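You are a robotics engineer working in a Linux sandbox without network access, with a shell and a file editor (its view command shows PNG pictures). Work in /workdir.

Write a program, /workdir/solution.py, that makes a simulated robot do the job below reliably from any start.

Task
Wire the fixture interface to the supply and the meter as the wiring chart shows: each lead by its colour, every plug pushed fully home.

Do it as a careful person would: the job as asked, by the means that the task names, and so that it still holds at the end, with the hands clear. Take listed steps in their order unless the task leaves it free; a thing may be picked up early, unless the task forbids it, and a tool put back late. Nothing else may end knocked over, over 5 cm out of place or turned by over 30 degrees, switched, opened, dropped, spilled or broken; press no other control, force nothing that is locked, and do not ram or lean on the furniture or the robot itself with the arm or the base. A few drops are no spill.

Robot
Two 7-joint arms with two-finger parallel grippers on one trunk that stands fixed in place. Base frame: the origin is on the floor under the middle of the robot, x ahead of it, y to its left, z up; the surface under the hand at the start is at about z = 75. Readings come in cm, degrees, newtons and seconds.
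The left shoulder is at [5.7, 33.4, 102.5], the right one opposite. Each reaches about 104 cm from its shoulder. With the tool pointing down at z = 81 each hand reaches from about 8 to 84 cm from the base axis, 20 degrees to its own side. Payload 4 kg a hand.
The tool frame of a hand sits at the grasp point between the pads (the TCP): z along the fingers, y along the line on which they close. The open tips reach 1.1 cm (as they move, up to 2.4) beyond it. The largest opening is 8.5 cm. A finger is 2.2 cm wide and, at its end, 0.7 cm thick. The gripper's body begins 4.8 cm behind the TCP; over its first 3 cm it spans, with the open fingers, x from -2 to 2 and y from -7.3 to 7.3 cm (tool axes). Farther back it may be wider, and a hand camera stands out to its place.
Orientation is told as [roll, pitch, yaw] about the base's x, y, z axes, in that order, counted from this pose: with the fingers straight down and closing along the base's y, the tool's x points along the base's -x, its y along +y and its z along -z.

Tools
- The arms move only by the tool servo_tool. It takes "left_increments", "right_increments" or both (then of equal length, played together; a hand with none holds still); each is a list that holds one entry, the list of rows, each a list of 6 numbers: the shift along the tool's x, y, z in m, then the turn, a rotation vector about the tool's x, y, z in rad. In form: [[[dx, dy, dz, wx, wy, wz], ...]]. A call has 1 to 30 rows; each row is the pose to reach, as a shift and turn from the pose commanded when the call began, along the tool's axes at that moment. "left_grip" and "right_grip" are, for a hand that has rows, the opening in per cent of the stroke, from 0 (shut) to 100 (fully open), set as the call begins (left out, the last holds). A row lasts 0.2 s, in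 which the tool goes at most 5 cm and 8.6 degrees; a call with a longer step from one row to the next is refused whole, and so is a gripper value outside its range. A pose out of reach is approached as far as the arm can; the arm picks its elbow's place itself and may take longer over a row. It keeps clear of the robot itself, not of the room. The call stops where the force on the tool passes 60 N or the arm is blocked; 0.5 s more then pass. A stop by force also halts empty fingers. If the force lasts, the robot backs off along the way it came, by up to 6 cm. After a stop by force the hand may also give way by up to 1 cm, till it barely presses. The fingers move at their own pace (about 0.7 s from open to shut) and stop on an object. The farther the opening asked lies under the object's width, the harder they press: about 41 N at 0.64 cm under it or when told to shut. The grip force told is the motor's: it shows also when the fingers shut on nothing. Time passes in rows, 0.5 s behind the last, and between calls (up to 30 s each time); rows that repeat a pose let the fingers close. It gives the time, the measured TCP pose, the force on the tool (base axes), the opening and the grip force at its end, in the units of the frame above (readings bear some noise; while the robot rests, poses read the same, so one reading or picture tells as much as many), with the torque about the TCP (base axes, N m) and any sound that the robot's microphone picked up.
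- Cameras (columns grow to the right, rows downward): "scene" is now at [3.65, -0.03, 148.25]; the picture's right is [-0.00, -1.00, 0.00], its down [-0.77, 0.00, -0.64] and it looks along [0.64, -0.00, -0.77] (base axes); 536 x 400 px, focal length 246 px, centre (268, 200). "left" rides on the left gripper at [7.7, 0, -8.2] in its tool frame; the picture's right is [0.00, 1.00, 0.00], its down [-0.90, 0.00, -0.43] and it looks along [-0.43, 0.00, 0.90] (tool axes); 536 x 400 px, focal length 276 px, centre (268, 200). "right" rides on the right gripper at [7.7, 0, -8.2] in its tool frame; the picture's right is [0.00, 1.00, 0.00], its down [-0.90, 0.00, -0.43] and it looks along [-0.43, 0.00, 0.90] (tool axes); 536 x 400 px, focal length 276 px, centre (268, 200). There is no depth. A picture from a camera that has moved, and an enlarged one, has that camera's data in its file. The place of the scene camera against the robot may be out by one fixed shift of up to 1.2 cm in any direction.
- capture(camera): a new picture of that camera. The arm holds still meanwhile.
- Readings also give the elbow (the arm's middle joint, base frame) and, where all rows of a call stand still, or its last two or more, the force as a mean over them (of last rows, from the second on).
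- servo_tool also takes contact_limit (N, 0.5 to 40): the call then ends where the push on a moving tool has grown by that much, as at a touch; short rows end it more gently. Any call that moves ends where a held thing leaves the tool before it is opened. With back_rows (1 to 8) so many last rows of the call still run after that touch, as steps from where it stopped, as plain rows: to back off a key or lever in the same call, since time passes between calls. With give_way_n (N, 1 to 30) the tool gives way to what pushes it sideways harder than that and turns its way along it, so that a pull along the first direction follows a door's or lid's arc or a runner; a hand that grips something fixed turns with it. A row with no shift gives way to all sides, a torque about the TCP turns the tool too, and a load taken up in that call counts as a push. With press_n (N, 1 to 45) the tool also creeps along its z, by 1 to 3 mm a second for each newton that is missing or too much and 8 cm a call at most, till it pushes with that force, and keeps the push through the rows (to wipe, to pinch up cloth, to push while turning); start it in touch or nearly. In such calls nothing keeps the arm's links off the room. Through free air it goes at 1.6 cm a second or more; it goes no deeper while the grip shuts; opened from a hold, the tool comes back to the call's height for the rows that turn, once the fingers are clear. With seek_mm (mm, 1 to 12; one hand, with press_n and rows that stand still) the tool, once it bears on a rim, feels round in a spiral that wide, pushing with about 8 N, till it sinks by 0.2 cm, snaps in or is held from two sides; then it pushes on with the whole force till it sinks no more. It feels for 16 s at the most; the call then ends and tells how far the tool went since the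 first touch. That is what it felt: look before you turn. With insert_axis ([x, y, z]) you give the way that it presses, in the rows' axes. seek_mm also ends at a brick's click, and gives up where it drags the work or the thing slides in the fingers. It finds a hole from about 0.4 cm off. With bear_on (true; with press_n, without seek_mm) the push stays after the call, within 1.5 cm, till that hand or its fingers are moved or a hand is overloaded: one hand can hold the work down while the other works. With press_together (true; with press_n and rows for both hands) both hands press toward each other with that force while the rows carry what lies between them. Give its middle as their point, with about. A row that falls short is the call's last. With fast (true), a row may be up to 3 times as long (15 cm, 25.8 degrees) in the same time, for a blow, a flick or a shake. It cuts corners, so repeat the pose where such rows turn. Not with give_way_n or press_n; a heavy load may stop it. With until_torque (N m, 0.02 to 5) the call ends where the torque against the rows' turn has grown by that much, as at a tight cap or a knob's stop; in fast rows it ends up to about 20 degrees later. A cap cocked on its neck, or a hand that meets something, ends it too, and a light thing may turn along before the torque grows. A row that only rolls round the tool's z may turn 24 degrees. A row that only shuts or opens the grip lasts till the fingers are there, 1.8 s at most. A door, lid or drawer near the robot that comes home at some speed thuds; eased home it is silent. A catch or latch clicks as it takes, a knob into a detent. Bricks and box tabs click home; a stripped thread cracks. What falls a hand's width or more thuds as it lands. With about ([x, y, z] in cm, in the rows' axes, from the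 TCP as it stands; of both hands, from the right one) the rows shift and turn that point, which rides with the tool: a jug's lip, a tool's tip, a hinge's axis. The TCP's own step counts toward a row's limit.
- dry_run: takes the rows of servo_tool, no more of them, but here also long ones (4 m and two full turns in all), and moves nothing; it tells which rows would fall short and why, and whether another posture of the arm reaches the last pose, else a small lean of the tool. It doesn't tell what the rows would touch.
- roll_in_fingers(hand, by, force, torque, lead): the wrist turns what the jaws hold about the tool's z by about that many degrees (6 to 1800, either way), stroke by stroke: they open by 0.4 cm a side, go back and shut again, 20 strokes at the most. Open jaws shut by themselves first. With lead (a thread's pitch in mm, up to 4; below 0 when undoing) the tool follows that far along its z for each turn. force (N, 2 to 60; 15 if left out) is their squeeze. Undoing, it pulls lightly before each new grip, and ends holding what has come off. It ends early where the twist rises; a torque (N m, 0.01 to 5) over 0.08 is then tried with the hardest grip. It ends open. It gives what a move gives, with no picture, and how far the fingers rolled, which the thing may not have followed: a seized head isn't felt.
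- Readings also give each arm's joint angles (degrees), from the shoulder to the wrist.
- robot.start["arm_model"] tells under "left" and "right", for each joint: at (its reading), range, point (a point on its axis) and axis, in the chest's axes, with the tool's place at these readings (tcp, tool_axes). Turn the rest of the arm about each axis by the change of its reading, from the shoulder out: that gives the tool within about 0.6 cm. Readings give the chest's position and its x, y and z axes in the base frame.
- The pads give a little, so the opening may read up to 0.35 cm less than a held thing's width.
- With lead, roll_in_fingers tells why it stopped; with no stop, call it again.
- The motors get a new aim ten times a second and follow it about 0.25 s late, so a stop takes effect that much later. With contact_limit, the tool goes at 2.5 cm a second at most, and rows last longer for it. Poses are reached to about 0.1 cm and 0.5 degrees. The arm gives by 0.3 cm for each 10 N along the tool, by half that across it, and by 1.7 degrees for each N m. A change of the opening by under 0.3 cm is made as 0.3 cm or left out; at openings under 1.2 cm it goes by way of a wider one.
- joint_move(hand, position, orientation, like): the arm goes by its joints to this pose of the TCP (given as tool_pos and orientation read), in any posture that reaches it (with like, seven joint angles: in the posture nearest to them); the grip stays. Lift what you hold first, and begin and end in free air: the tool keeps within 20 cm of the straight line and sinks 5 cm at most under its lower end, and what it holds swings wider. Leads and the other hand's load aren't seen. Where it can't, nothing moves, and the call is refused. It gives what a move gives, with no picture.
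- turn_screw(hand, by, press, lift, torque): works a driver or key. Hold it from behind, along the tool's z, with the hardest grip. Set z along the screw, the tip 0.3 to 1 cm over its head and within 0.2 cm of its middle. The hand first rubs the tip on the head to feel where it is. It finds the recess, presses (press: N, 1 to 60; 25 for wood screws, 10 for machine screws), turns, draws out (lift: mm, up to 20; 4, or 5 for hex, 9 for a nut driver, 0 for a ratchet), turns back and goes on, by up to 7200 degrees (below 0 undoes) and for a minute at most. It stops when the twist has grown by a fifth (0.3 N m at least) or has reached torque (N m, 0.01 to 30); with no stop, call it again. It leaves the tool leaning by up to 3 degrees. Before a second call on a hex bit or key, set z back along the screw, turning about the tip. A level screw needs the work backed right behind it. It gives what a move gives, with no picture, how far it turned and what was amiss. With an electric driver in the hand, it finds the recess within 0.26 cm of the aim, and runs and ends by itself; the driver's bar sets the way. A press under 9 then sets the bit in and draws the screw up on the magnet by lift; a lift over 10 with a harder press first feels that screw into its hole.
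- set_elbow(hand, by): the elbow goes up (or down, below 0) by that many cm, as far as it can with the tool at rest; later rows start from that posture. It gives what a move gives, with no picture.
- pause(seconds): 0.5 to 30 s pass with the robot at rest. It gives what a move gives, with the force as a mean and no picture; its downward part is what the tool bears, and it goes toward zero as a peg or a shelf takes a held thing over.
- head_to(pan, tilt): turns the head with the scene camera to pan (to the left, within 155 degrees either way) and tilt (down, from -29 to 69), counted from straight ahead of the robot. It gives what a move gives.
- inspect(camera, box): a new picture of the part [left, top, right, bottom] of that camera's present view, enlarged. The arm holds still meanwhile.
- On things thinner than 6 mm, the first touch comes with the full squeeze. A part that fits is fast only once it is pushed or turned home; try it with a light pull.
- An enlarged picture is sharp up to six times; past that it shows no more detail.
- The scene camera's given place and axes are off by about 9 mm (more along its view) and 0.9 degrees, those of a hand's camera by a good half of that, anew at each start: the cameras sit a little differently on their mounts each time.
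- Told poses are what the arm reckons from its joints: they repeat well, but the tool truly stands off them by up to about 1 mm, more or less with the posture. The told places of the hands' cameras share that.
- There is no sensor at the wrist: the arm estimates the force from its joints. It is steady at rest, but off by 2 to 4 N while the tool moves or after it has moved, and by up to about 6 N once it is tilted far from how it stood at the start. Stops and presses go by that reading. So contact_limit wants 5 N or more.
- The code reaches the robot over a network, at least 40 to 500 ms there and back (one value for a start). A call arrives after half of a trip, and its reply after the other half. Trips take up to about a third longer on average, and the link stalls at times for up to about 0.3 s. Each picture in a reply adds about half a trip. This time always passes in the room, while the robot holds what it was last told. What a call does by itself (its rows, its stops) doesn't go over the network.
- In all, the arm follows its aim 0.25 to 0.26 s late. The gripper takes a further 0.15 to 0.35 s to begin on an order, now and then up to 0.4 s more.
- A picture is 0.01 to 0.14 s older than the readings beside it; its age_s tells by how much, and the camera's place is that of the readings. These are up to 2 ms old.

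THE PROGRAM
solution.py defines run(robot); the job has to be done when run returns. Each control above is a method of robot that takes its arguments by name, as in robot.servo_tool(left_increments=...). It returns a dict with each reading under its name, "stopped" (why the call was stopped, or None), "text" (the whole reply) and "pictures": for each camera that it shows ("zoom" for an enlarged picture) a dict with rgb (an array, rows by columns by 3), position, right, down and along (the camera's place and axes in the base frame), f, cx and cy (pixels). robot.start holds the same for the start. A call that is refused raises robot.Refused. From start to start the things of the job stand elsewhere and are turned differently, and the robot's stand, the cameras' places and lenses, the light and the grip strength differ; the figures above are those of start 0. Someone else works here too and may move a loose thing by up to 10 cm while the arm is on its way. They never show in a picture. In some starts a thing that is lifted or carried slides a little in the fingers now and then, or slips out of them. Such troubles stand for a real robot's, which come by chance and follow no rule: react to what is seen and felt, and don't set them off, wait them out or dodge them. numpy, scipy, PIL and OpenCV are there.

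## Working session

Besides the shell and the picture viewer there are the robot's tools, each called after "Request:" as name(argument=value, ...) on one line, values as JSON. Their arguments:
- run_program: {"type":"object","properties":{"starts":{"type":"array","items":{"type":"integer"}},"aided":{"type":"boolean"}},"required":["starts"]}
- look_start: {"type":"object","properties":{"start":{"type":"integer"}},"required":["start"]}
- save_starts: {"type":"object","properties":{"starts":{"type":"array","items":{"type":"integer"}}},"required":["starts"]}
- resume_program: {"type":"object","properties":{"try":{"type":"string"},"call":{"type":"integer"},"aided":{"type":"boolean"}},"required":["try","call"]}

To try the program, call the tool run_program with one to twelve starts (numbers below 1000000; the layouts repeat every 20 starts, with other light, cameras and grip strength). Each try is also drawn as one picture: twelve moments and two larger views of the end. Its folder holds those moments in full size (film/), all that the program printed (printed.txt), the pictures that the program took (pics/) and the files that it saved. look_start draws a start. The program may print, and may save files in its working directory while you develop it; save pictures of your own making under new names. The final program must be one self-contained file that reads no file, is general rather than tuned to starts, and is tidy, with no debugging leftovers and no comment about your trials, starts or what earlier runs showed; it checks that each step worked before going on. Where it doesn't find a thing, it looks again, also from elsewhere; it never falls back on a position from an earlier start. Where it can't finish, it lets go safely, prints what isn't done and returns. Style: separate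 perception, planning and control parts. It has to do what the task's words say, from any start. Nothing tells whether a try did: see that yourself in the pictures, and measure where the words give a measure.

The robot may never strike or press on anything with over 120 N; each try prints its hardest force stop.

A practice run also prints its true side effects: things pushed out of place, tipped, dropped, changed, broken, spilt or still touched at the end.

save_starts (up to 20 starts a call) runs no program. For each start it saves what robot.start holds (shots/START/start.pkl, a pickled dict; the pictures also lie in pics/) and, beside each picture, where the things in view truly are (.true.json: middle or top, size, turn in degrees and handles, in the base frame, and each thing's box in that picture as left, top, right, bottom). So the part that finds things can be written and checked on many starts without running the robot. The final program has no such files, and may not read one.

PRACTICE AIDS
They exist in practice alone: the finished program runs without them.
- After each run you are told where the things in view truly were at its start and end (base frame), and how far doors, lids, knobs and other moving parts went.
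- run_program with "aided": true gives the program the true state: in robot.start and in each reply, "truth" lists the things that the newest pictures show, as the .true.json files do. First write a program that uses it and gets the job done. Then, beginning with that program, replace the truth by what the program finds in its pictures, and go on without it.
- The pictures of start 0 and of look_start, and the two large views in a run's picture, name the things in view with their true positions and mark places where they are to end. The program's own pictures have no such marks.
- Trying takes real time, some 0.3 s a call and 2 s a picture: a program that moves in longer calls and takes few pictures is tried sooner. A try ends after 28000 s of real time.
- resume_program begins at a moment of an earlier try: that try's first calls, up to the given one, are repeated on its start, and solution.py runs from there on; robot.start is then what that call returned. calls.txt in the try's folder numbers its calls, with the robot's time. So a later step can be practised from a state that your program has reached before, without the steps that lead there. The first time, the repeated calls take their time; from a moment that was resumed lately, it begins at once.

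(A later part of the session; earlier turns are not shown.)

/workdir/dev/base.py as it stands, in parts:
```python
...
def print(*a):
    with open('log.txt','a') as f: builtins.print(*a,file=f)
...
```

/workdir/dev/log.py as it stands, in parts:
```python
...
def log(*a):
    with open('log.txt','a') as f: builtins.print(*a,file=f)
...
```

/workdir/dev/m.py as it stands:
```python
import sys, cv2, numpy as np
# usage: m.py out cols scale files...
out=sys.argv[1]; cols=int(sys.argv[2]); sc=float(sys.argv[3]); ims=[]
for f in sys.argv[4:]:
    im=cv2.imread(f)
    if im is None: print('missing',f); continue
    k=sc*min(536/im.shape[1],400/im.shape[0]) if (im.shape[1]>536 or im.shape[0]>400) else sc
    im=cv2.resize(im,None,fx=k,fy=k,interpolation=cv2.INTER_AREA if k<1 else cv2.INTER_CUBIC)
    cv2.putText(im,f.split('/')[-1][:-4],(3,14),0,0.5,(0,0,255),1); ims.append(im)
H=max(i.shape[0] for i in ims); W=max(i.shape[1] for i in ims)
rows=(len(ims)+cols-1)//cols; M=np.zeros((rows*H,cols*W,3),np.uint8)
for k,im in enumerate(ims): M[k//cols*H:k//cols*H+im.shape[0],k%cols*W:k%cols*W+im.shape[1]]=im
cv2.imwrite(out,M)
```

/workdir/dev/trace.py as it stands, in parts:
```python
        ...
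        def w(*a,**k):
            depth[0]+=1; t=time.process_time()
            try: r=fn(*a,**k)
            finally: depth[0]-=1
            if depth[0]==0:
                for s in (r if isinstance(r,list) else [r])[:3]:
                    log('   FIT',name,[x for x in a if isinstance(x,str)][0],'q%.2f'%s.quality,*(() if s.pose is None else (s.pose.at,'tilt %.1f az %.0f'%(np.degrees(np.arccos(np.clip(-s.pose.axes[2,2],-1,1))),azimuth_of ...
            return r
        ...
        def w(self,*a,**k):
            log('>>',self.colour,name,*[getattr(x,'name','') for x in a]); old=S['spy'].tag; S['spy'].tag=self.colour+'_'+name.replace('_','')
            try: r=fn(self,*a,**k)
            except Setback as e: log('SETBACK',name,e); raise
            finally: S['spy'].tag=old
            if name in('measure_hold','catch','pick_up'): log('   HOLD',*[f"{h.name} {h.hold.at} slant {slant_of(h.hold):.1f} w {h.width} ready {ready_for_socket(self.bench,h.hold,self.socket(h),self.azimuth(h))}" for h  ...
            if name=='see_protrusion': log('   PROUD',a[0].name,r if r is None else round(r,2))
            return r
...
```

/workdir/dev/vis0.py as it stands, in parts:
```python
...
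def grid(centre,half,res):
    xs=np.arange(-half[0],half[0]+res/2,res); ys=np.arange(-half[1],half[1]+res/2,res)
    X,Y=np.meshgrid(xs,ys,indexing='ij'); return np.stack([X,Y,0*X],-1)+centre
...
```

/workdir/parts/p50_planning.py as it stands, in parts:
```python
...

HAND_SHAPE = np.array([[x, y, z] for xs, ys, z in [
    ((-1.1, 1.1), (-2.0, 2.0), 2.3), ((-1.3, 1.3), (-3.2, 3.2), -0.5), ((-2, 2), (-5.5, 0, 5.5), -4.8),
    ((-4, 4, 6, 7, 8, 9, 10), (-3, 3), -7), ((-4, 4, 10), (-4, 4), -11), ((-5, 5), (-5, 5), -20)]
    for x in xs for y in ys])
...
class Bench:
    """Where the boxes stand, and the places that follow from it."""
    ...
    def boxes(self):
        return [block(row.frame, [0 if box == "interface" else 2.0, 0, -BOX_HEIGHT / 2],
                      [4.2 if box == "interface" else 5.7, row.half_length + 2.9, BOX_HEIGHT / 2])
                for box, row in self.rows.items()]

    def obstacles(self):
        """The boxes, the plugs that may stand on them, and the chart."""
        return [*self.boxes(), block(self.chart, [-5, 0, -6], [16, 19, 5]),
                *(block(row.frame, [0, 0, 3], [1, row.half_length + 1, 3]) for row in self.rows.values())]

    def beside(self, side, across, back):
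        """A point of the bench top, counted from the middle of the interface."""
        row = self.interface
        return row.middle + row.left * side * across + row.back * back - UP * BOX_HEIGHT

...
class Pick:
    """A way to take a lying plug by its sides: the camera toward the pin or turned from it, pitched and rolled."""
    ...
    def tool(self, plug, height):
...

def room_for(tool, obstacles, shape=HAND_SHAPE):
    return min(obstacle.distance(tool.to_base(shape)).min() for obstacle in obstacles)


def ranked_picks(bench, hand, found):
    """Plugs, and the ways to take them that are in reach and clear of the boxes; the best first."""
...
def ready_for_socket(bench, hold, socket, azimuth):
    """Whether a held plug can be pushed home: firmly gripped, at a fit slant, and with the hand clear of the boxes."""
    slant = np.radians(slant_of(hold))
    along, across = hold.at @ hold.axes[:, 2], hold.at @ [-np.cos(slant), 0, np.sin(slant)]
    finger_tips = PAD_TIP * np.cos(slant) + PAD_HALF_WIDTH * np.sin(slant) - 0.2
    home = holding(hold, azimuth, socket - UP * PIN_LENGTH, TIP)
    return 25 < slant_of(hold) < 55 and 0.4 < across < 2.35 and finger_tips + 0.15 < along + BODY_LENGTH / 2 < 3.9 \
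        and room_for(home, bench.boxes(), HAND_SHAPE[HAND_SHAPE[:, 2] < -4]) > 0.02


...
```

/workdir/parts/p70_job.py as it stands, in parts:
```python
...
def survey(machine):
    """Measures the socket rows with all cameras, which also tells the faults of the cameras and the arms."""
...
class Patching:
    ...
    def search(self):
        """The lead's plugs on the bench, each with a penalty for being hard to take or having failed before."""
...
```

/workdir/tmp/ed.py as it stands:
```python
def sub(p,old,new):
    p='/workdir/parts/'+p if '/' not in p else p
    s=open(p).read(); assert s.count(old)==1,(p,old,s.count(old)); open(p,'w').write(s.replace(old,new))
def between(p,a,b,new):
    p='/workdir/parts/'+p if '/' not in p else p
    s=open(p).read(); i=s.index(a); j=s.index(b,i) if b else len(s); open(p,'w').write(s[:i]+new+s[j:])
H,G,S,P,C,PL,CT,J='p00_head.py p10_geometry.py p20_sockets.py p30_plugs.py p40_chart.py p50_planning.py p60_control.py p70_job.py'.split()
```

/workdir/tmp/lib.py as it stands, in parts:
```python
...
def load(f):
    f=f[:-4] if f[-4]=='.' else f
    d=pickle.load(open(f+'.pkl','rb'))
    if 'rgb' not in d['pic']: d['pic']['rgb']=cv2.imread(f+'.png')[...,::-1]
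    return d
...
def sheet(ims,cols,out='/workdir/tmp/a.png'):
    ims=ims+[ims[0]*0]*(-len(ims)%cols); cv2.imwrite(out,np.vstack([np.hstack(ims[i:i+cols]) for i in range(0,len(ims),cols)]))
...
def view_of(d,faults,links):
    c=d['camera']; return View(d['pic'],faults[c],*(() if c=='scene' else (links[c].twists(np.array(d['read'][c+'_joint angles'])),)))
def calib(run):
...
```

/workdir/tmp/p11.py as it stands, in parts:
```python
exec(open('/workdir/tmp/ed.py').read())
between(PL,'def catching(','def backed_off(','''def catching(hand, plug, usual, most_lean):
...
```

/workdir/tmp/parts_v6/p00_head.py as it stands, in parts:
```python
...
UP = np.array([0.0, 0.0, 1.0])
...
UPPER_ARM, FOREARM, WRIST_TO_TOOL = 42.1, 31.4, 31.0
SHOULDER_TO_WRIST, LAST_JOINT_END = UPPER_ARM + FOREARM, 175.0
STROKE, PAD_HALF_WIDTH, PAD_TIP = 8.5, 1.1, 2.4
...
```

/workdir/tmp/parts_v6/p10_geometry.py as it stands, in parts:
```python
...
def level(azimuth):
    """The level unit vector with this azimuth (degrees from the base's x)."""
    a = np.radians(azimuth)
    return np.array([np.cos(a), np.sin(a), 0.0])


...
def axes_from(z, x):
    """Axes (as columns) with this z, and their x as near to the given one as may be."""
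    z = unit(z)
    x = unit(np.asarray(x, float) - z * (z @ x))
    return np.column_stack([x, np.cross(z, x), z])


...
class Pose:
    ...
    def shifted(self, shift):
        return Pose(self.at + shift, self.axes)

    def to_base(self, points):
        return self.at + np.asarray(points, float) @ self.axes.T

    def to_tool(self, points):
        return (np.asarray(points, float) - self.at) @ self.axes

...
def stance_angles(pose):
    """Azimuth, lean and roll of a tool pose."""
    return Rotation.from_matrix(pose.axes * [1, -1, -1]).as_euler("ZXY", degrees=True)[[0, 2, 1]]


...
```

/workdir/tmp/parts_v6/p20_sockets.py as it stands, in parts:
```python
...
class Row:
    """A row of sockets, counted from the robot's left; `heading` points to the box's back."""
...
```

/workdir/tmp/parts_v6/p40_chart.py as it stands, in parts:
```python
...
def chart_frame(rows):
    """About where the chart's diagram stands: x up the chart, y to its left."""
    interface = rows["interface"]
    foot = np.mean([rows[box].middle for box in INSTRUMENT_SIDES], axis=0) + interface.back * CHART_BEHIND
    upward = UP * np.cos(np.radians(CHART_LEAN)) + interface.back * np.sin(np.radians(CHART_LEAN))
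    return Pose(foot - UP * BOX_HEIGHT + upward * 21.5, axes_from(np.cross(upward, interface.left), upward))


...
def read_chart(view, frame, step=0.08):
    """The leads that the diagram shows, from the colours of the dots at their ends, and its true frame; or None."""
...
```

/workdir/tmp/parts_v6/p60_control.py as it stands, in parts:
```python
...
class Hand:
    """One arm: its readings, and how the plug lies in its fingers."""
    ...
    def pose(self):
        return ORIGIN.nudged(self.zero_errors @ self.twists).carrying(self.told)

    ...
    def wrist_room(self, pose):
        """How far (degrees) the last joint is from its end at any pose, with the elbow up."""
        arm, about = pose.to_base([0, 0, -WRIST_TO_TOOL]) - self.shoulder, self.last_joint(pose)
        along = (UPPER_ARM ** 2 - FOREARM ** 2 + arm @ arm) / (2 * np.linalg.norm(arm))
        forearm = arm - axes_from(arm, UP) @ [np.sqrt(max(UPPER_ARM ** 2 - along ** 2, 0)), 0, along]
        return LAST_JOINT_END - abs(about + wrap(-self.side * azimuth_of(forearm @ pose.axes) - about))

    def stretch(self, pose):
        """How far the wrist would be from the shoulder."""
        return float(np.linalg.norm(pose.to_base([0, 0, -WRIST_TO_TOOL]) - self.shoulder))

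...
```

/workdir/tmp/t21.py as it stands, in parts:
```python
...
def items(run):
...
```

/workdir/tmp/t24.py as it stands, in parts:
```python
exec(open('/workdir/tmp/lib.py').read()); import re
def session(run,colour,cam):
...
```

```bash
cd /workdir && grep -A3 -E "^147 " runs/048_start68/log.txt | tail -1 | cut -c1-200; grep PICKS runs/048_start68/log.txt | sed -n 3,4p | cut -c1-250; python dev/m.py tmp/a.png 3 1 runs/048_start68/147_*.png runs/048_start68/151_*.png runs/048_start68/153_*.png; for s in 61 70; do awk '/^>>/{st=$2" "$3" "$4} /^[0-9]+ (servo|set_e)/{ if (match($0,/ L \[[^J]*J\[[^]]*\]/)) {t=substr($0,RSTART,RLENGTH); sub(/F\[[^]]*\]/,"",t); n=split(t,a,","); if (a[n-1]<12) print $1,$2,st,t}}' runs/048_start$s/log.txt | head -14; echo; done
```

```text
   FIT find_lying red q0.02 [68.94 48.32 75.69] tilt 90.3 az 163  cpu 0.9
   PICKS [0.1 0.6] [(array([51.19, 14.33]), Pick(turn=0, pitch=52, roll=0)), (array([47.01, 14.76]), Pick(turn=0, pitch=52, roll=0))]
   PICKS [4.1 0.7] [(array([47.01, 14.75]), Pick(turn=0, pitch=52, roll=0)), (array([47.01, 14.75]), Pick(turn=0, pitch=46, roll=0))]
373 servo white watch_hanging left  L [46.45,-14.7,86.87] [0.1,-40.8,-45.0]  w3.88/0 J[76,40,35,110,63,-16,101]
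374 servo white watch_hanging left  L [51.45,-19.6,86.79] [0.1,-40.8,-45.0]  w3.88/0 J[65,43,22,96,96,-9,70]
375 servo white watch_hanging left  L [51.44,-19.6,86.78] [0.1,-40.8,-45.0]  w1.31/27 J[65,43,22,96,96,-9,70]
376 servo white watch_hanging left  L [51.46,-19.57,91.85] [0.1,-40.8,-45.0]  w1.31/27 J[73,41,36,94,111,-19,52]
377 set_e white watch_hanging left  L [51.46,-19.56,91.84] [0.1,-40.8,-45.0]  w1.31/27 J[61,37,16,93,147,-10,23]
378 servo white measure_hold right  L [47.21,-17.48,100.34] [-0.2,-37.9,0.4]  w1.27/26 J[98,77,114,74,109,-80,-18]
379 set_e white measure_hold right  L [47.17,-17.5,100.32] [-0.2,-37.9,0.4]  w1.27/26 J[99,74,109,74,114,-76,-19]
382 servo white measure_hold left  L [47.13,-17.51,96.94] [-0.2,-37.9,-0.1]  w1.27/27 J[99,79,112,77,107,-77,-17]
383 set_e white measure_hold left  L [47.14,-17.5,96.95] [-0.2,-37.9,-0.1]  w1.27/27 J[99,79,112,77,107,-77,-17]
386 servo white come_over_sockets   L [45.14,-11.46,98.25] [-0.3,-39.0,0.4]  w1.27/27 J[99,88,128,91,96,-90,-5]
387 set_e white come_over_sockets   L [45.14,-11.48,98.27] [-0.3,-39.0,0.4]  w1.27/27 J[99,88,128,91,96,-89,-5]
390 servo white come_over_sockets   L [45.19,-11.29,86.01] [-0.3,-39.1,-0.1]  w1.27/27 J[99,105,128,99,83,-90,-7]
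391 set_e white come_over_sockets   L [45.19,-11.3,86.05] [-0.3,-39.1,-0.1]  w1.27/27 J[99,105,128,99,83,-90,-7]
392 servo white come_over_sockets   L [48.1,-11.46,85.33] [0.2,-39.0,-0.3]  w1.27/27 J[95,105,127,96,81,-88,-7]

272 servo blue watch_hanging left  L [46.88,-15.04,86.86] [0.1,-40.2,-45.1]  w3.88/0 J[62,37,16,108,41,-6,128]
274 servo blue watch_hanging left  L [51.51,-19.73,87.22] [-0.2,-40.5,-44.9]  w3.88/0 J[51,42,1,95,45,3,129]
275 servo blue watch_hanging left  L [51.5,-19.74,87.22] [-0.2,-40.5,-44.9]  w1.32/29 J[51,42,1,95,45,3,129]
339 servo green push_home left  L [52.78,2.28,82.81] [-0.1,-36.6,0.4]  w1.28/29 J[69,42,31,112,53,7,78]
341 servo green push_home right  L [52.78,2.28,82.81] [-0.1,-36.6,0.5]  w2.28/0 J[69,42,31,112,53,7,78]
342 servo green push_home right  L [47.83,2.26,84.33] [-0.1,-36.6,0.5]  w2.28/0 J[77,38,35,118,53,8,74]
372 servo white watch_hanging left  L [43.73,-17.1,87.51] [0.1,-40.7,-29.9]  w3.88/0 J[85,40,33,105,15,4,129]
426 servo purple watch_hanging left  L [46.63,-14.81,86.95] [0.1,-40.8,-45.0]  w3.88/0 J[74,39,32,110,62,-15,102]
427 servo purple watch_hanging left  L [51.49,-19.77,86.85] [0.1,-40.8,-45.0]  w3.88/0 J[65,43,23,95,97,-9,69]
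428 servo purple watch_hanging left  L [51.46,-19.75,86.94] [0.1,-40.8,-45.0]  w1.32/29 J[65,43,23,95,97,-10,69]
429 servo purple watch_hanging left  L [51.47,-19.75,91.9] [0.1,-40.8,-45.0]  w1.32/29 J[73,41,36,94,111,-19,51]
430 set_e purple watch_hanging left  L [51.48,-19.76,91.94] [0.0,-40.8,-45.0]  w1.32/29 J[62,38,18,93,142,-10,27]
431 servo purple measure_hold right  L [47.22,-17.47,100.44] [-0.1,-38.0,-0.1]  w1.32/29 J[98,76,113,74,109,-79,-17]
432 set_e purple measure_hold right  L [47.18,-17.51,100.46] [-0.1,-38.0,-0.1]  w1.32/28 J[99,75,111,74,111,-78,-18]
```

View /workdir/tmp/a.png

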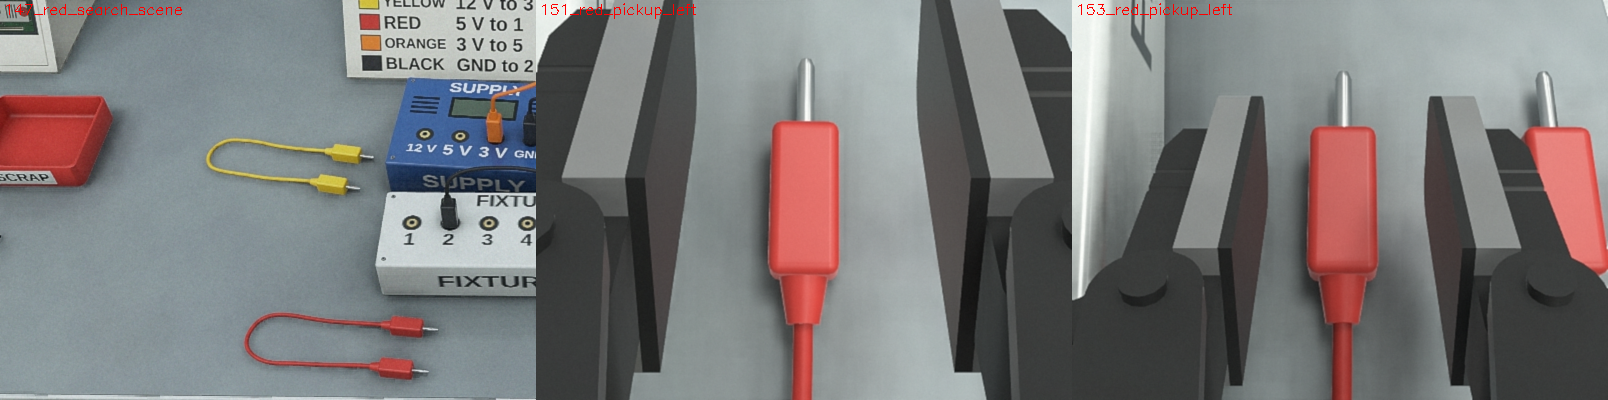

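```bash
cd /workdir && cat > tmp/t27.py <<'E'
exec(open('/workdir/tmp/lib.py').read()); import re
import matplotlib; matplotlib.use('Agg'); import matplotlib.pyplot as plt
st=pickle.load(open('/workdir/shots/0/start.pkl','rb'))
H={'L':Hand(st,'left',1),'R':Hand(st,'right',-1)}
def comps(h,pose):
    arm=pose.to_base([0,0,-WRIST_TO_TOOL])-h.shoulder
    along=(UPPER_ARM**2-FOREARM**2+arm@arm)/(2*np.linalg.norm(arm))
    fore=arm-axes_from(arm,UP)@[np.sqrt(max(UPPER_ARM**2-along**2,0)),0,along]
    z=pose.axes[:,2]@axes_from(fore,-UP)
    return np.degrees(np.arcsin(z[0])),h.side*np.degrees(np.arcsin(z[1]))
D=[]
for run in sorted(glob.glob('/workdir/runs/04[28]_*')):
    step=''
    for l in open(run+'/log.txt'):
        if l.startswith('>>'): step=l.split()[2]; col=l.split()[1]
        if re.match(r'\d+ servo',l):
            for m in re.finditer(r' ([LR]) (\[[^]]*\]) (\[[^]]*\]) F\S+ w(\S+)/\S+ J(\[[^]]*\])',l):
                h=H[m[1]]; pose=Pose(np.array(eval(m[2])),Rotation.from_euler('xyz',eval(m[3]),degrees=True).as_matrix()*[-1,1,-1]); J=eval(m[5])
                d,s=comps(h,pose)
                if np.hypot(d,s)<40: D.append((d,s,J[5],J[4],step=='watch_hanging',h.side*stance_angles(pose)[0]%360,pose.at[0],pose.at[1]*h.side,float(m[4])))
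D=np.array(D); print(len(D))
fig,ax=plt.subplots(1,2,figsize=(14,6))
for a,sel,t in((ax[0],D[:,4]==1,'catch'),(ax[1],D[:,4]==0,'other')):
    E=D[sel]; a.scatter(E[:,1],E[:,0],c=np.where(E[:,2]<0,'r',np.where(E[:,2]<8,'orange','g')),s=9); a.grid(); a.set_title(t); a.set_xlabel('side'); a.set_ylabel('down')
plt.savefig('/workdir/tmp/a.png',dpi=80)
print(D[(D[:,4]==1)&(D[:,2]<6)&(D[:,8]>3)].round(0)[:40])
E
python tmp/t27.py
```

```text
Traceback (most recent call last):
  File "/workdir/tmp/t27.py", line 2, in <module>
    import matplotlib; matplotlib.use('Agg'); import matplotlib.pyplot as plt
    ^^^^^^^^^^^^^^^^^
ModuleNotFoundError: No module named 'matplotlib'
```

View /workdir/tmp/a.png

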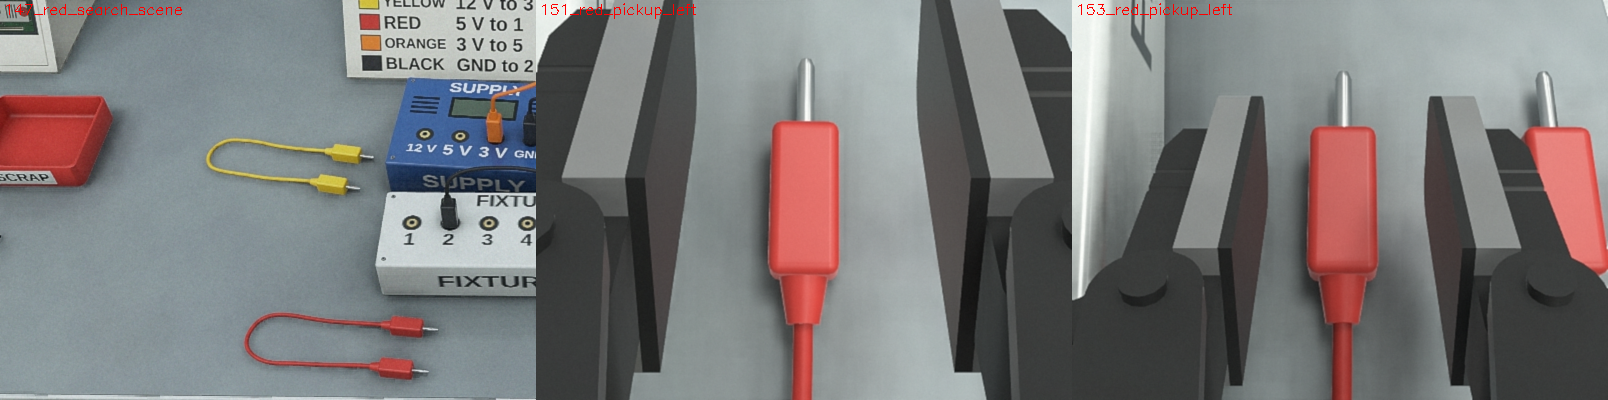

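```bash
cd /workdir && python - <<'E'
s=open('tmp/t27.py').read()
s=s.replace("import matplotlib; matplotlib.use('Agg'); import matplotlib.pyplot as plt\n","")
i=s.index('fig,ax'); j=s.index('print(D[(D')
s=s[:i]+'''ims=[]
for sel,t in((D[:,4]==1,'catch'),(D[:,4]==0,'other')):
    im=np.full((480,480,3),255,np.uint8)
    for k in range(0,481,60): cv2.line(im,(k,0),(k,480),(200,)*3,1+(k==240)); cv2.line(im,(0,k),(480,k),(200,)*3,1+(k==240))
    for e in sorted(D[sel],key=lambda e:-e[2]): cv2.circle(im,(int(240+6*e[1]),int(240+6*e[0])),2,(0,0,255) if e[2]<0 else (0,160,255) if e[2]<8 else (0,150,0),-1)
    cv2.putText(im,t+' (right=side, down=down, 10deg grid)',(4,16),0,.5,(0,0,0),1); ims.append(im)
sheet(ims,2)
'''+s[j:]
open('tmp/t27.py','w').write(s)
E
python tmp/t27.py
```

```text
1515
[[  0.   6.   0.  31.   1. 135.  47. -18.   4.]
 [  1.   7.   0.  28.   1. 135.  47. -20.   4.]
 [  3.   1.   5.  62.   1. 135.  55. -18.   4.]
 [ -3.   1.  -3.  31.   1. 135.  50. -13.   4.]
 [  5.   1.   5.  33.   1. 135.  55. -18.   4.]
 [ -5.   3.  -7.  39.   1. 135.  47. -13.   4.]
 [  3.   3.   3.  43.   1. 135.  51. -18.   4.]
 [  2.  21.   3.  12.   1. 150.  43. -15.   4.]
 [ -8.   5.  -9.  23.   1. 135.  45. -13.   4.]
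 [ -2.   4.  -3.  27.   1. 135.  50. -17.   4.]
 [ -7.   5.  -8.  22.   1. 135.  45. -13.   4.]
 [ -0.   4.   0.  25.   1. 135.  50. -18.   4.]
 [ -1.   2.  -2.  39.   1. 135.  50. -15.   4.]
 [  1.  20.   2.  23.   1. 155.  47. -11.   4.]
 [  4.  13.   5.  28.   1. 150.  54. -14.   4.]
 [ -2.  15.  -2.  16.   1. 150.  48. -10.   4.]
 [  4.  13.   4.  19.   1. 150.  54. -14.   4.]
 [  1.  20.   2.  23.   1. 155.  47. -11.   4.]
 [  2.  20.   3.  14.   1. 150.  44. -15.   4.]
 [  0.   4.   0.  62.   1. 135.  51. -17.   4.]
 [ -5.   3.  -6.  36.   1. 135.  47. -13.   4.]
 [  1.   3.   1.  39.   1. 135.  51. -17.   4.]
 [  0.   3.   0.  67.   1. 135.  51. -17.   4.]
 [  2.  20.   4.  39.   1. 150.  45. -15.   4.]
 [ -0.   6.   0.  25.   1. 135.  47. -18.   4.]
 [  5.   6.   4.  26.   1. 135.  51. -23.   4.]
 [ -1.   6.  -1.  31.   1. 135.  47. -18.   4.]
 [  5.   6.   5.  33.   1. 135.  51. -23.   4.]
 [  3.   9.   3.  13.   1. 135.  45. -23.   4.]
 [  4.   9.   4.  14.   1. 135.  45. -23.   4.]
 [ -4.   6.  -7.  51.   1. 135.  45. -15.   4.]
 [  3.   5.   5.  57.   1. 135.  50. -20.   4.]
 [ -1.  17.   0.  25.   1. 145.  42. -16.   4.]
 [  3.  10.   3.  35.   1. 135.  45. -23.   4.]
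 [ -4.   5.  -5.  39.   1. 135.  45. -15.   4.]
 [  2.   5.   2.  42.   1. 135.  50. -20.   4.]
 [ -4.   5.  -5.  19.   1. 135.  45. -15.   4.]
 [  2.   5.   2.  21.   1. 135.  50. -20.   4.]
 [ -5.   5.  -6.  22.   1. 135.  45. -15.   4.]
 [  2.   5.   1.  25.   1. 135.  50. -20.   4.]]
```

View /workdir/tmp/a.png

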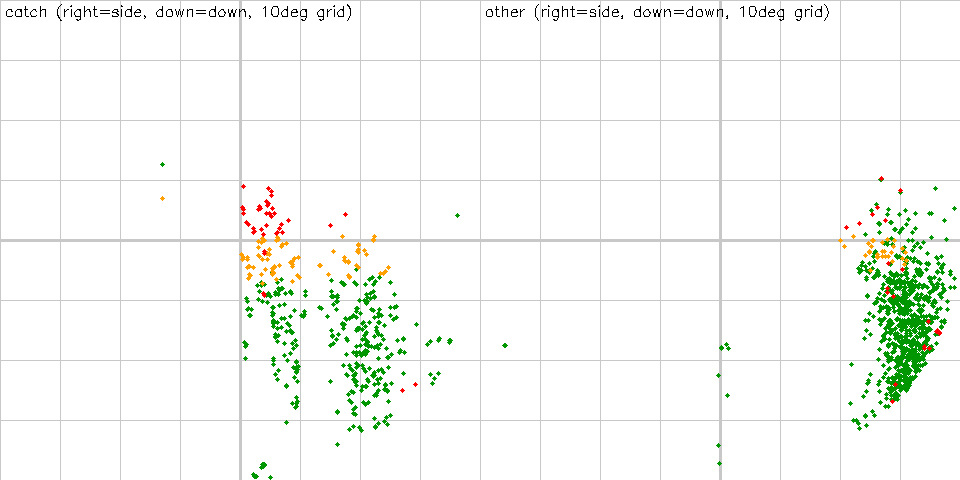

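```bash
cd /workdir && cat > tmp/t28.py <<'E'
import glob,re,numpy as np,collections
A=collections.defaultdict(list)
for run in sorted(glob.glob('/workdir/runs/048_*')):
    for l in open(run+'/log.txt'):
        m=re.match(r'>> (\w+) catch (\w+)',l)
        if m: col,hand=m[1],m[2]; side=1 if col in('black','orange','red','yellow') else -1; far=(hand=='right')==(side==1)
        m=re.search(r'FIT fit_hanging \w+ q(\S+) .* tilt (\S+) az (\S+)',l)
        if m and far: A[side].append(int((side*float(m[3])-160)%90+160))
for s in A: print(s,sorted(A[s]))
E
python tmp/t28.py
```

```text
1 [160, 160, 161, 161, 161, 162, 162, 162, 162, 163, 164, 165, 172, 186, 199, 205, 205, 206, 206, 206, 206, 207, 207, 208, 209, 209, 209, 209, 209, 210, 210, 210, 210, 215, 246, 246, 247, 247, 247, 248, 248, 248, 249, 249, 249, 249, 249, 249]
-1 [160, 160, 160, 160, 160, 160, 161, 161, 161, 161, 161, 162, 162, 163, 163, 204, 206, 207, 207, 207, 207, 208, 208, 209, 209, 209, 209, 209, 210, 210, 210, 210, 211, 211, 216, 239, 246, 246, 246, 247, 247, 247, 247, 247, 248, 248, 248, 249]
```

```bash
cd /workdir && cat > tmp/t29.py <<'E'
exec(open('/workdir/tmp/lib.py').read()); import re
st=pickle.load(open('/workdir/shots/0/start.pkl','rb'))
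H={1:Hand(st,'left',1),-1:Hand(st,'right',-1)}
OLD=HAND_SHAPE.copy()
NEW=np.vstack([OLD,[[x,y,z] for xs,ys,z in [((-1.4,1.4),(-4.0,4.0),-1.8),((-1.7,1.7),(-4.8,4.8),-3.3)] for x in xs for y in ys]])
seen=set()
for run in sorted(glob.glob('/workdir/runs/04[28]_*'))+sorted(glob.glob('/workdir/runs/032_*')):
    n=int(run.split('start')[1])%20
    if n in seen: continue
    seen.add(n)
    _,rr=pickle.load(open(run+'/survey.pk','rb')); rows={k:Row(m,h,c) for k,m,h,c in rr}; b=Bench(rows,chart_frame(rows))
    found=[]; done=set()
    for l in open(run+'/log.txt'):
        m=re.search(r'FIT find_lying (\w+) q(\S+) \[(.*)\] tilt \S+ az (\S+)',l)
        if m and float(m[2])>.6:
            at=np.array(m[3].split(),float); col=m[1]
            if all(np.linalg.norm(at-p.at)>1 for p,_ in found): found.append((Pose(at,axes_from(level(float(m[4])),UP)),0))
        if 'PICKS' in l:
            if col not in done:
                done.add(col); h=H[1 if col in('black','orange','red','yellow') else -1]; res=[]
                for S_ in (OLD,NEW):
                    room_for.__defaults__=(S_,); r=ranked_picks(b,h,found); p,k=r[0]
                    res.append((tuple(p.at[:2].round()),k,round(room_for(k.tool(p,b.height),b.obstacles(),NEW),2)))
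                if res[0]!=res[1] or res[0][2]<.5: print(n,col,*[(np.array(a),(k.turn,k.pitch,k.roll),float(c)) for a,k,c in res])
            found=[]
print(sorted(seen))
E
python tmp/t29.py
```

```text
Traceback (most recent call last):
  File "/workdir/tmp/t29.py", line 22, in <module>
    room_for.__defaults__=(S_,); r=ranked_picks(b,h,found); p,k=r[0]
                                                                ~^^^
IndexError: list index out of range
```

```bash
cd /workdir && sed -i 's/r=ranked_picks(b,h,found); p,k=r\[0\]/r=ranked_picks(b,h,found)\n                    if not r: print(n,col,"NONE",len(S_),[p.at for p,_ in found]); res.append(((0,0),Pick(0,0,0),0)); continue\n                    p,k=r[0]/' tmp/t29.py && python tmp/t29.py
```

```text
19 white NONE 38 [array([ 87.34, -28.92,  75.71]), array([ 83.14, -29.12,  75.71])]
19 white NONE 46 [array([ 87.34, -28.92,  75.71]), array([ 83.14, -29.12,  75.71])]
19 white (array([0, 0]), (0, 0, 0), 0.0) (array([0, 0]), (0, 0, 0), 0.0)
1 purple (array([ 42., -14.]), (0, 52, 0), 0.31) (array([ 42., -14.]), (0, 52, 0), 0.31)
4 white NONE 38 [array([ 76.01, -21.76,  75.69]), array([ 71.84, -21.47,  75.69])]
4 white NONE 46 [array([ 76.01, -21.76,  75.69]), array([ 71.84, -21.47,  75.69])]
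4 white (array([0, 0]), (0, 0, 0), 0.0) (array([0, 0]), (0, 0, 0), 0.0)
[0, 1, 2, 3, 4, 5, 6, 7, 8, 9, 10, 12, 13, 14, 15, 16, 17, 18, 19]
```

```bash
cd /workdir && cat > tmp/t30.py <<'E'
exec(open('/workdir/tmp/lib.py').read()); import re
run='/workdir/runs/048_start68'
_,rr=pickle.load(open(run+'/survey.pk','rb')); rows={k:Row(m,h,c) for k,m,h,c in rr}; b=Bench(rows,chart_frame(rows))
tool=Pose(np.array([51.44,16.05,78.71]),Rotation.from_euler('xyz',[-.2,51.7,84.2],degrees=True).as_matrix()*[-1,1,-1])
B=b.boxes()[0]; print(B.pose.at,B.half)
for sx in(-1,):
  for sy in(1,):
    c=B.pose.to_base(B.half*[sx,sy,1]); print(c,tool.to_tool(c), tool.to_tool(c-[0,3,0]))
print(room_for(tool,b.boxes()),room_for(tool.shifted(-UP*1.15),b.boxes()))
J=json.load(open('/workdir/shots/8/pics/000_scene.true.json'))
for t in (J if isinstance(J,list) else J['things']):
    if 'plug' not in t['name'] and 'lead' not in t['name']: print(t)
E
python tmp/t30.py; grep -E "^15[2-8] " runs/048_start68/log.txt | cut -c1-170
```

```text
[59.42 -1.01 77.44] [ 4.2 18.2  2.4]
[55.22 17.19 79.84] [-0.05 -3.66 -1.88] [ 1.8  -3.95  0.47]
0.4809993611733292 0.4809993611733292
152 servo t 273.4 r235  L [51.34,15.98,79.99] [-0.1,52.1,84.2] F[-1.3,-2.0,0.0] w2.61/0 J[-10,54,-3,98,-57,60,149] left joints allow a turn about the tool's z of: [120.0,
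153 PIC 153_red_pickup_left
154 servo t 275.3 r236 {'contact_limit': 12} L [51.44,16.05,78.71] [-0.2,51.7,84.2] F[-2.1,-0.1,3.3] w2.55/0 J[-11,55,-3,98,-57,59,150] left joints allow a turn about the
155 servo t 277.2 r237 {'left_grip': 0.0} L [51.36,15.94,78.7] [0.6,51.8,84.3] F[1.2,-1.9,0.1] w0.0/29 J[-10,56,-3,98,-57,60,149] left joints allow a turn about the tool'
156 servo t 278.4 r238 {'right_grip': 30.6} R [44.02,-24.97,109.84] [0.0,0.1,-20.0] F[-1.0,-0.5,-0.6] w2.61/0 J[36,10,30,86,-5,84,154] right joints allow a turn about the
157 servo t 280.1 r239 {'left_grip': 30.6} L [51.32,16.01,78.71] [0.5,51.8,84.4] F[-3.0,-0.6,1.3] w2.55/0 J[-10,55,-3,98,-57,60,149] left joints allow a turn about the to
158 servo t 281.7 r239  L [51.36,15.91,80.69] [0.6,51.8,84.3] F[1.4,-3.5,1.5] w2.61/0 J[-10,53,-3,98,-56,61,147] left joints allow a turn about the tool's z of: [130.0, -
```

```bash
cd /workdir && cat parts/p40_chart.py | sed -n 1,65p; cat > tmp/t29.py <<'E'
exec(open('/workdir/tmp/lib.py').read()); import re
st=pickle.load(open('/workdir/shots/0/start.pkl','rb'))
H={1:Hand(st,'left',1),-1:Hand(st,'right',-1)}
OLD=HAND_SHAPE.copy()
NEW=np.vstack([OLD,[[x,s*np.interp(z,(-4.8,-.5,2.3),(5.5,3.2,2)),z] for x in(-1.3,0,1.3) for s in(1,-1) for z in np.arange(-3.9,2,.9)]])
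seen=set()
for run in sorted(glob.glob('/workdir/runs/04[28]_*'))+sorted(glob.glob('/workdir/runs/032_*')):
    n=int(run.split('start')[1])%20
    if n in seen: continue
    seen.add(n)
    rows,F,links=calib(run); f=sorted(glob.glob(run+'/0[0-9][0-9]__scene.pkl'))[-1]
    r=read_chart(view_of(load(f),F,links),chart_frame(rows)); b=Bench(rows,r[1])
    found=[]; done=set()
    for l in open(run+'/log.txt'):
        m=re.search(r'FIT find_lying (\w+) q(\S+) \[(.*)\] tilt \S+ az (\S+)',l)
        if m and float(m[2])>.6:
            at=np.array(m[3].split(),float); col=m[1]
            if all(np.linalg.norm(at-p.at)>1 for p,_ in found): found.append((Pose(at,axes_from(level(float(m[4])),UP)),0))
        if 'PICKS' in l:
            if col not in done:
                done.add(col); h=H[1 if col in('black','orange','red','yellow') else -1]; res=[]
                for S_ in (OLD,NEW):
                    room_for.__defaults__=(S_,); r=ranked_picks(b,h,found)
                    if not r: print(n,col,"NONE",len(S_),[p.at for p,_ in found]); res.append(((0,0),Pick(0,0,0),0,0)); continue
                    p,k=r[0]
                    res.append((tuple(p.at[:2].round()),k,round(room_for(k.tool(p,b.height),b.obstacles(),NEW),2),len(r)))
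                if res[0][:3]!=res[1][:3] or res[0][2]<.5 or res[1][3]<12: print(n,col,*[(np.array(a),(k.turn,k.pitch,k.roll),float(c),N) for a,k,c,N in res])
            found=[]
print(sorted(seen))
E
python tmp/t29.py
```

```text
# ============================================================================
# Perception: the wiring chart
# ============================================================================

@dataclass
class Lead:
    """One line of the chart: the lead's colour, its instrument, and its socket there and on the interface."""
    colour: str
    instrument: str
    instrument_socket: int
    interface_socket: int

    @property
    def sockets(self):
        return {self.instrument: self.instrument_socket, "interface": self.interface_socket}


def chart_frame(rows):
    """About where the chart's diagram stands: x up the chart, y to its left."""
    interface = rows["interface"]
    foot = np.mean([rows[box].middle for box in INSTRUMENT_SIDES], axis=0) + interface.back * CHART_BEHIND
    upward = UP * np.cos(np.radians(CHART_LEAN)) + interface.back * np.sin(np.radians(CHART_LEAN))
    return Pose(foot - UP * BOX_HEIGHT + upward * 21.5, axes_from(np.cross(upward, interface.left), upward))


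def find_dots(image, grid, step):
    """Discs with a dark outline: rows of x, y, z, match."""
    light = np.log(image.mean(-1) + 10)

    def round_about(radius):
        return np.array([ndimage.shift(light, level(azimuth)[:2] * radius / step, order=1, mode="nearest")
                         for azimuth in range(0, 360, 20)])

    rim = np.minimum(round_about(DOT_RADIUS - 0.1), round_about(DOT_RADIUS))
    darker = np.percentile(round_about(DOT_RADIUS + 0.25) - rim, 25, axis=0)
    match = np.minimum(darker, 0.3 + 0.1 * darker) - round_about(DOT_RADIUS - 0.3).std(0)
    return peaks_of(cv2.GaussianBlur(match, (0, 0), 0.7) + 0.5, 0.52, grid, step)


def read_chart(view, frame, step=0.08):
    """The leads that the diagram shows, from the colours of the dots at their ends, and its true frame; or None."""
    grid = plane_grid([0, 0, 0], (11, 24), step)
    rows = find_rows(find_dots(view.sample(frame.to_base(grid)), grid, step))
    if rows is None:
        return None
    patch = plane_grid([0, 0, 0], (0.2, 0.2), 0.1).reshape(1, -1, 3)
    dots = {box: np.median(view.sample(frame.to_base(row.sockets()[:, None] + patch)), axis=1)[None]
            for box, row in rows.items()}
    paper = np.percentile(view.sample(frame.to_base(grid)), 70, axis=(0, 1))

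    def places(rgb):
        """For each colour the dot that has it, or None if a colour is missing."""
        match = np.vstack([likeness(rgb, colour, 0.6 * paper) for colour in COLOURS])
        match[COLOURS.index("white")] *= ramp(rgb.max(-1)[0] / paper.max(), 0.6, 0.95)
        chosen = linear_sum_assignment(match, maximize=True)
        return chosen[1] if match[chosen].min() > 0.4 else None

    ends = [(box, socket) for box in INSTRUMENT_SIDES for socket in range(SOCKET_COUNTS[box])]
    upper, lower = places(np.hstack([dots[box] for box in INSTRUMENT_SIDES])), places(dots["interface"])
    if upper is None or lower is None:
        return None
    return ([Lead(colour, *ends[end], int(socket)) for colour, end, socket in zip(COLOURS, upper, lower)],
            frame.shifted(frame.axes[:, 1] * rows["interface"].middle[1]))


19 white (array([ 83., -29.]), (0, 15, -12), 0.72, 2) (array([ 83., -29.]), (0, 15, -12), 0.72, 2)
3 red (array([47., 12.]), (0, 52, 0), 0.57, 61) (array([43., 13.]), (0, 46, 0), 3.84, 53)
6 white (array([ 81., -20.]), (0, 15, -12), 3.89, 5) (array([ 81., -20.]), (0, 15, -12), 3.89, 5)
15 red (array([37., 22.]), (0, 52, 0), 0.44, 46) (array([37., 22.]), (0, 52, 0), 0.44, 36)
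1 purple (array([ 42., -14.]), (0, 52, 0), 0.29, 55) (array([ 38., -14.]), (0, 52, 6), 3.36, 47)
[0, 1, 2, 3, 4, 5, 6, 7, 8, 9, 10, 12, 13, 14, 15, 16, 17, 18, 19]
```

```bash
cd /workdir && cat > tmp/t31.py <<'E'
exec(open('/workdir/tmp/lib.py').read()); import re
for n in range(20):
    J=json.load(open(f'/workdir/shots/{n}/pics/000_scene.true.json')); T=J if isinstance(J,list) else J['things']
    run=[r for r in sorted(glob.glob('/workdir/runs/0[2-4]*_start*')) if int(r.split('start')[1])%20==n and os.path.exists(r+'/survey.pk') and os.path.exists(r+'/log.txt') and 'FINAL done 8' in open(r+'/log.txt').read()][-1]
    _,rr=pickle.load(open(run+'/survey.pk','rb')); rows={k:Row(m,h,c) for k,m,h,c in rr}; I=rows['interface'].middle
    P={}; 
    for l in open(run+'/log.txt'):
        m=re.search(r'FIT find_lying (\w+) q(\S+) \[(.*)\] tilt \S+ az (\S+)',l)
        if m and float(m[2])>.6: P.setdefault(m[1],[]).append((np.array(m[3].split(),float),float(m[4])))
    o=''
    for c in('orange','white'):
        at,az=min(P[c][:2],key=lambda p:p[0][0]); o+=' %s x%.0f back%.0f across%.0f az%.0f'%(c,at[0],at[0]-I[0],at[1]-I[1],az)
    print(n,run[-11:],I[:2].round(),o)
E
python tmp/t31.py
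```

```text
0 048_start60 [60.  4.]  orange x76 back16 across27 az-87 white x75 back16 across-26 az90
1 048_start61 [49.  4.]  orange x67 back18 across26 az-84 white x66 back17 across-25 az90
2 048_start62 [60. -6.]  orange x82 back23 across24 az-69 white x76 back16 across-23 az86
3 048_start63 [54. -6.]  orange x69 back15 across27 az-74 white x74 back20 across-27 az84
4 048_start64 [50. -1.]  orange x66 back16 across26 az-92 white x72 back22 across-21 az86
5 048_start65 [45. -6.]  orange x64 back19 across25 az-61 white x59 back15 across-26 az82
6 048_start66 [60.  4.]  orange x76 back17 across25 az-98 white x81 back22 across-24 az103
7 042_start47 [ 60. -11.]  orange x77 back17 across28 az-97 white x76 back17 across-21 az84
8 048_start68 [59. -1.]  orange x75 back16 across26 az-91 white x77 back18 across-26 az87
9 048_start69 [45. -1.]  orange x70 back25 across20 az-70 white x59 back14 across-22 az83
10 048_start70 [54.  4.]  orange x76 back21 across25 az-91 white x69 back14 across-27 az92
11 029_start11 [45. -6.]  orange x61 back16 across26 az-75 white x61 back16 across-26 az84
12 042_start52 [55. -6.]  orange x71 back16 across25 az-89 white x74 back19 across-25 az59
13 042_start53 [50. -6.]  orange x68 back18 across28 az-108 white x66 back16 across-28 az90
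14 042_start54 [50. -1.]  orange x66 back17 across29 az-99 white x64 back15 across-31 az91
15 042_start55 [44.  4.]  orange x63 back19 across28 az-94 white x64 back19 across-27 az97
16 042_start56 [44.  4.]  orange x64 back19 across25 az-85 white x60 back16 across-25 az83
17 048_start77 [ 50. -11.]  orange x66 back16 across27 az-74 white x68 back18 across-28 az113
18 042_start38 [55. -1.]  orange x70 back15 across30 az-112 white x71 back17 across-24 az83
19 048_start79 [59. -6.]  orange x77 back17 across29 az-62 white x83 back24 across-23 az93
```

```bash
cd /workdir && cat > tmp/e1.py <<'E'
exec(open('/workdir/tmp/ed.py').read())
between(PL,'HAND_SHAPE =','@dataclass','''FINGER_SHAPE = [[x, side * np.interp(z, (-4.8, -0.5, PAD_TIP), (5.5, 3.2, 2.0)), z]
                for x, side, z in product((-1.2, 0, 1.2), (1, -1), np.linspace(-4.0, PAD_TIP, 8))]
BODY_SHAPE = [[x, y, z] for xs, ys, z in [((-2, 2), (-5.5, 0, 5.5), -4.8), ((-4, 4, 6, 7, 8, 9, 10), (-3, 3), -7),
                                          ((-4, 4, 10), (-4, 4), -11), ((-5, 5), (-5, 5), -20)]
              for x, y in product(xs, ys)]


''')
sub(PL,'def room_for(tool, obstacles, shape=HAND_SHAPE):','def room_for(tool, obstacles, shape=FINGER_SHAPE + BODY_SHAPE):')
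sub(PL,'HAND_SHAPE[HAND_SHAPE[:, 2] < -4]','BODY_SHAPE')
E
python tmp/e1.py; sed -i 's/BODY_SHAPE/PALM_SHAPE/g' parts/p50_planning.py; cat > tmp/t32.py <<'E'
exec(open('/workdir/tmp/lib.py').read()); import re
st=pickle.load(open('/workdir/shots/0/start.pkl','rb'))
H={1:Hand(st,'left',1),-1:Hand(st,'right',-1)}
B=[]
for run in('048_start60','048_start62','048_start66','042_start47','048_start68','048_start79'):
    run='/workdir/runs/'+run
    rows,F,links=calib(run); f=sorted(glob.glob(run+'/0[0-9][0-9]__scene.pkl'))[-1]
    r=read_chart(view_of(load(f),F,links),chart_frame(rows)); B.append(Bench(rows,r[1])); print(r[1].at-rows['interface'].middle,[ (k,(x.middle-rows['interface'].middle)[:2].round(1)) for k,x in rows.items()][1:])
pickle.dump([([(k,r.middle,r.heading,r.count) for k,r in b.rows.items()],b.chart.at,b.chart.axes) for b in B],open('/workdir/tmp/benches.pk','wb'))
def opts(b,h,plugs,rolls,pitches=(52,46,30,15,0)):
    obstacles=b.obstacles(); n=0
    for plug,*a in product(plugs,(0,180),pitches,rolls):
        tool=Pick(*a).tool(plug,b.height); spare=SHOULDER_TO_WRIST-h.stretch(tool)
        if spare>1 and room_for(tool,obstacles)>.3 and min(h.wrist_room(tool.shifted(UP*r)) for r in(0,18))>5: return True
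    return False
rng=np.random.default_rng(0); R=[]
for k in range(400):
    b=B[k%6]; side=rng.choice([1,-1]); back,across,a=rng.uniform(20,25.5),rng.uniform(20,30),rng.normal(0,14)
    az=-side*90+a; p=b.beside(side,across,back)+UP*.65; d=level(az+90); d*=np.sign(d[0])
    plugs=[Pose(p+d*s,axes_from(level(az),UP)) for s in(0,4.2)]
    R.append((side,back,across,a*side,*[opts(b,H[side],plugs,r) for r in((0,6,-6,12,-12),(18,-18),(24,-24))]))
R=np.array(R,float); print('ok',R[:,4].mean(),R[:,4:6].max(1).mean(),R[:,4:7].max(1).mean()); print(R[R[:,4:7].max(1)==0].round()[:20,:4].tolist())
E
python tmp/t32.py
```

```text
[26.22 -0.34 15.97] [('supply', array([12.,  9.])), ('meter', array([ 11.3, -10.7]))]
[25.3  -2.69 15.97] [('supply', array([11.5, 10.4])), ('meter', array([10., -9.]))]
[24.96  4.45 15.97] [('supply', array([10.2, 11.1])), ('meter', array([10.6, -8.8]))]
[24.79  0.98 15.97] [('supply', array([10.5, 10.8])), ('meter', array([10. , -8.1]))]
[25.48  3.92 15.97] [('supply', array([10.6, 10.2])), ('meter', array([11.2, -9.3]))]
[25.53  3.41 15.97] [('supply', array([12.,  9.])), ('meter', array([  9.9, -10.5]))]
ok 0.7975 0.86 0.87
[[-1.0, 21.0, 20.0, -1.0], [1.0, 24.0, 22.0, -0.0], [1.0, 22.0, 22.0, 24.0], [1.0, 25.0, 25.0, -20.0], [1.0, 23.0, 23.0, -20.0], [-1.0, 22.0, 21.0, 4.0], [1.0, 25.0, 21.0, -1.0], [-1.0, 22.0, 22.0, -1.0], [1.0, 21.0, 21.0, -12.0], [-1.0, 25.0, 21.0, 13.0], [1.0, 24.0, 23.0, 2.0], [1.0, 21.0, 24.0, -0.0], [1.0, 23.0, 21.0, 2.0], [1.0, 20.0, 22.0, 1.0], [1.0, 24.0, 21.0, 11.0], [-1.0, 22.0, 20.0, -19.0], [-1.0, 25.0, 22.0, -13.0], [1.0, 22.0, 25.0, -15.0], [1.0, 21.0, 21.0, -15.0], [1.0, 21.0, 22.0, -11.0]]
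```

```bash
cd /workdir && cat > tmp/t33.py <<'E'
exec(open('/workdir/tmp/lib.py').read()); import re
st=pickle.load(open('/workdir/shots/0/start.pkl','rb'))
H={1:Hand(st,'left',1),-1:Hand(st,'right',-1)}
B=[Bench({k:Row(m,h,c) for k,m,h,c in rr},Pose(a,x)) for rr,a,x in pickle.load(open('/workdir/tmp/benches.pk','rb'))]
def opts(b,h,plugs,rolls,pitches=(52,46,30,15,0),turns=(0,180)):
    obstacles=b.obstacles(); n=0
    for plug,*a in product(plugs,turns,pitches,rolls):
        tool=Pick(*a).tool(plug,b.height); spare=SHOULDER_TO_WRIST-h.stretch(tool)
        if spare>1 and room_for(tool,obstacles)>.3 and min(h.wrist_room(tool.shifted(UP*r)) for r in(0,18))>5: return True
    return False
rng=np.random.default_rng(0); R=[]
r0=(0,6,-6,12,-12); r1=r0+(18,-18); r2=r1+(24,-24)
for k in range(400):
    b=B[k%6]; side=rng.choice([1,-1]); back,across,a=rng.uniform(20,25.5),rng.uniform(20,30),rng.normal(0,14)
    az=-side*90+a; p=b.beside(side,across,back)+UP*.65; d=level(az+90); d*=np.sign(d[0])
    plugs=[Pose(p+d*s,axes_from(level(az),UP)) for s in(0,4.2)]; h=H[side]
    base=opts(b,h,plugs,r0)
    R.append((side,back,across,a*side,base,*[base or opts(b,h,plugs,*x) for x in((r0,(-15,-28)),(r1,(52,46,30,15,0,-15,-28)),(r1,(52,46,38,30,22,15,0,-15,-28)),(r2,(52,46,38,30,22,15,0,-15,-28)),(r1,(52,46,30,15,0,-15,-28),(0,180,15,-15,165,195)))]))
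R=np.array(R,float); print('ok',R[:,4:].mean(0)); print(R[R[:,-2]==0].round()[:20,:4].tolist())
E
python tmp/t33.py; python - <<'E'
import json
J=json.load(open('/workdir/shots/19/pics/000_scene.true.json')); T=J if isinstance(J,list) else J['things']; print([t['name'] for t in T])
E
ls runs/048_start79/0[0-4]*scene.png
```

```text
ok [0.8  0.81 0.86 0.86 0.87 0.89]
[[-1.0, 21.0, 20.0, -1.0], [1.0, 24.0, 22.0, -0.0], [1.0, 22.0, 22.0, 24.0], [1.0, 25.0, 25.0, -20.0], [1.0, 23.0, 23.0, -20.0], [-1.0, 22.0, 21.0, 4.0], [1.0, 25.0, 21.0, -1.0], [-1.0, 22.0, 22.0, -1.0], [1.0, 21.0, 21.0, -12.0], [-1.0, 25.0, 21.0, 13.0], [1.0, 24.0, 23.0, 2.0], [1.0, 21.0, 24.0, -0.0], [1.0, 23.0, 21.0, 2.0], [1.0, 20.0, 22.0, 1.0], [1.0, 24.0, 21.0, 11.0], [-1.0, 22.0, 20.0, -19.0], [-1.0, 25.0, 22.0, -13.0], [1.0, 22.0, 25.0, -15.0], [1.0, 21.0, 21.0, -15.0], [1.0, 21.0, 22.0, -11.0]]
['yellow patch lead', 'yellow patch plug', 'yellow patch plug', 'red patch lead', 'red patch plug', 'red patch plug', 'orange patch lead', 'orange patch plug', 'orange patch plug', 'black patch lead', 'black patch plug', 'black patch plug', 'blue patch lead', 'blue patch plug', 'blue patch plug', 'green patch lead']
runs/048_start79/006__scene.png
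runs/048_start79/007__scene.png
runs/048_start79/008__scene.png
runs/048_start79/044__scene.png
runs/048_start79/046_black_search_scene.png
```

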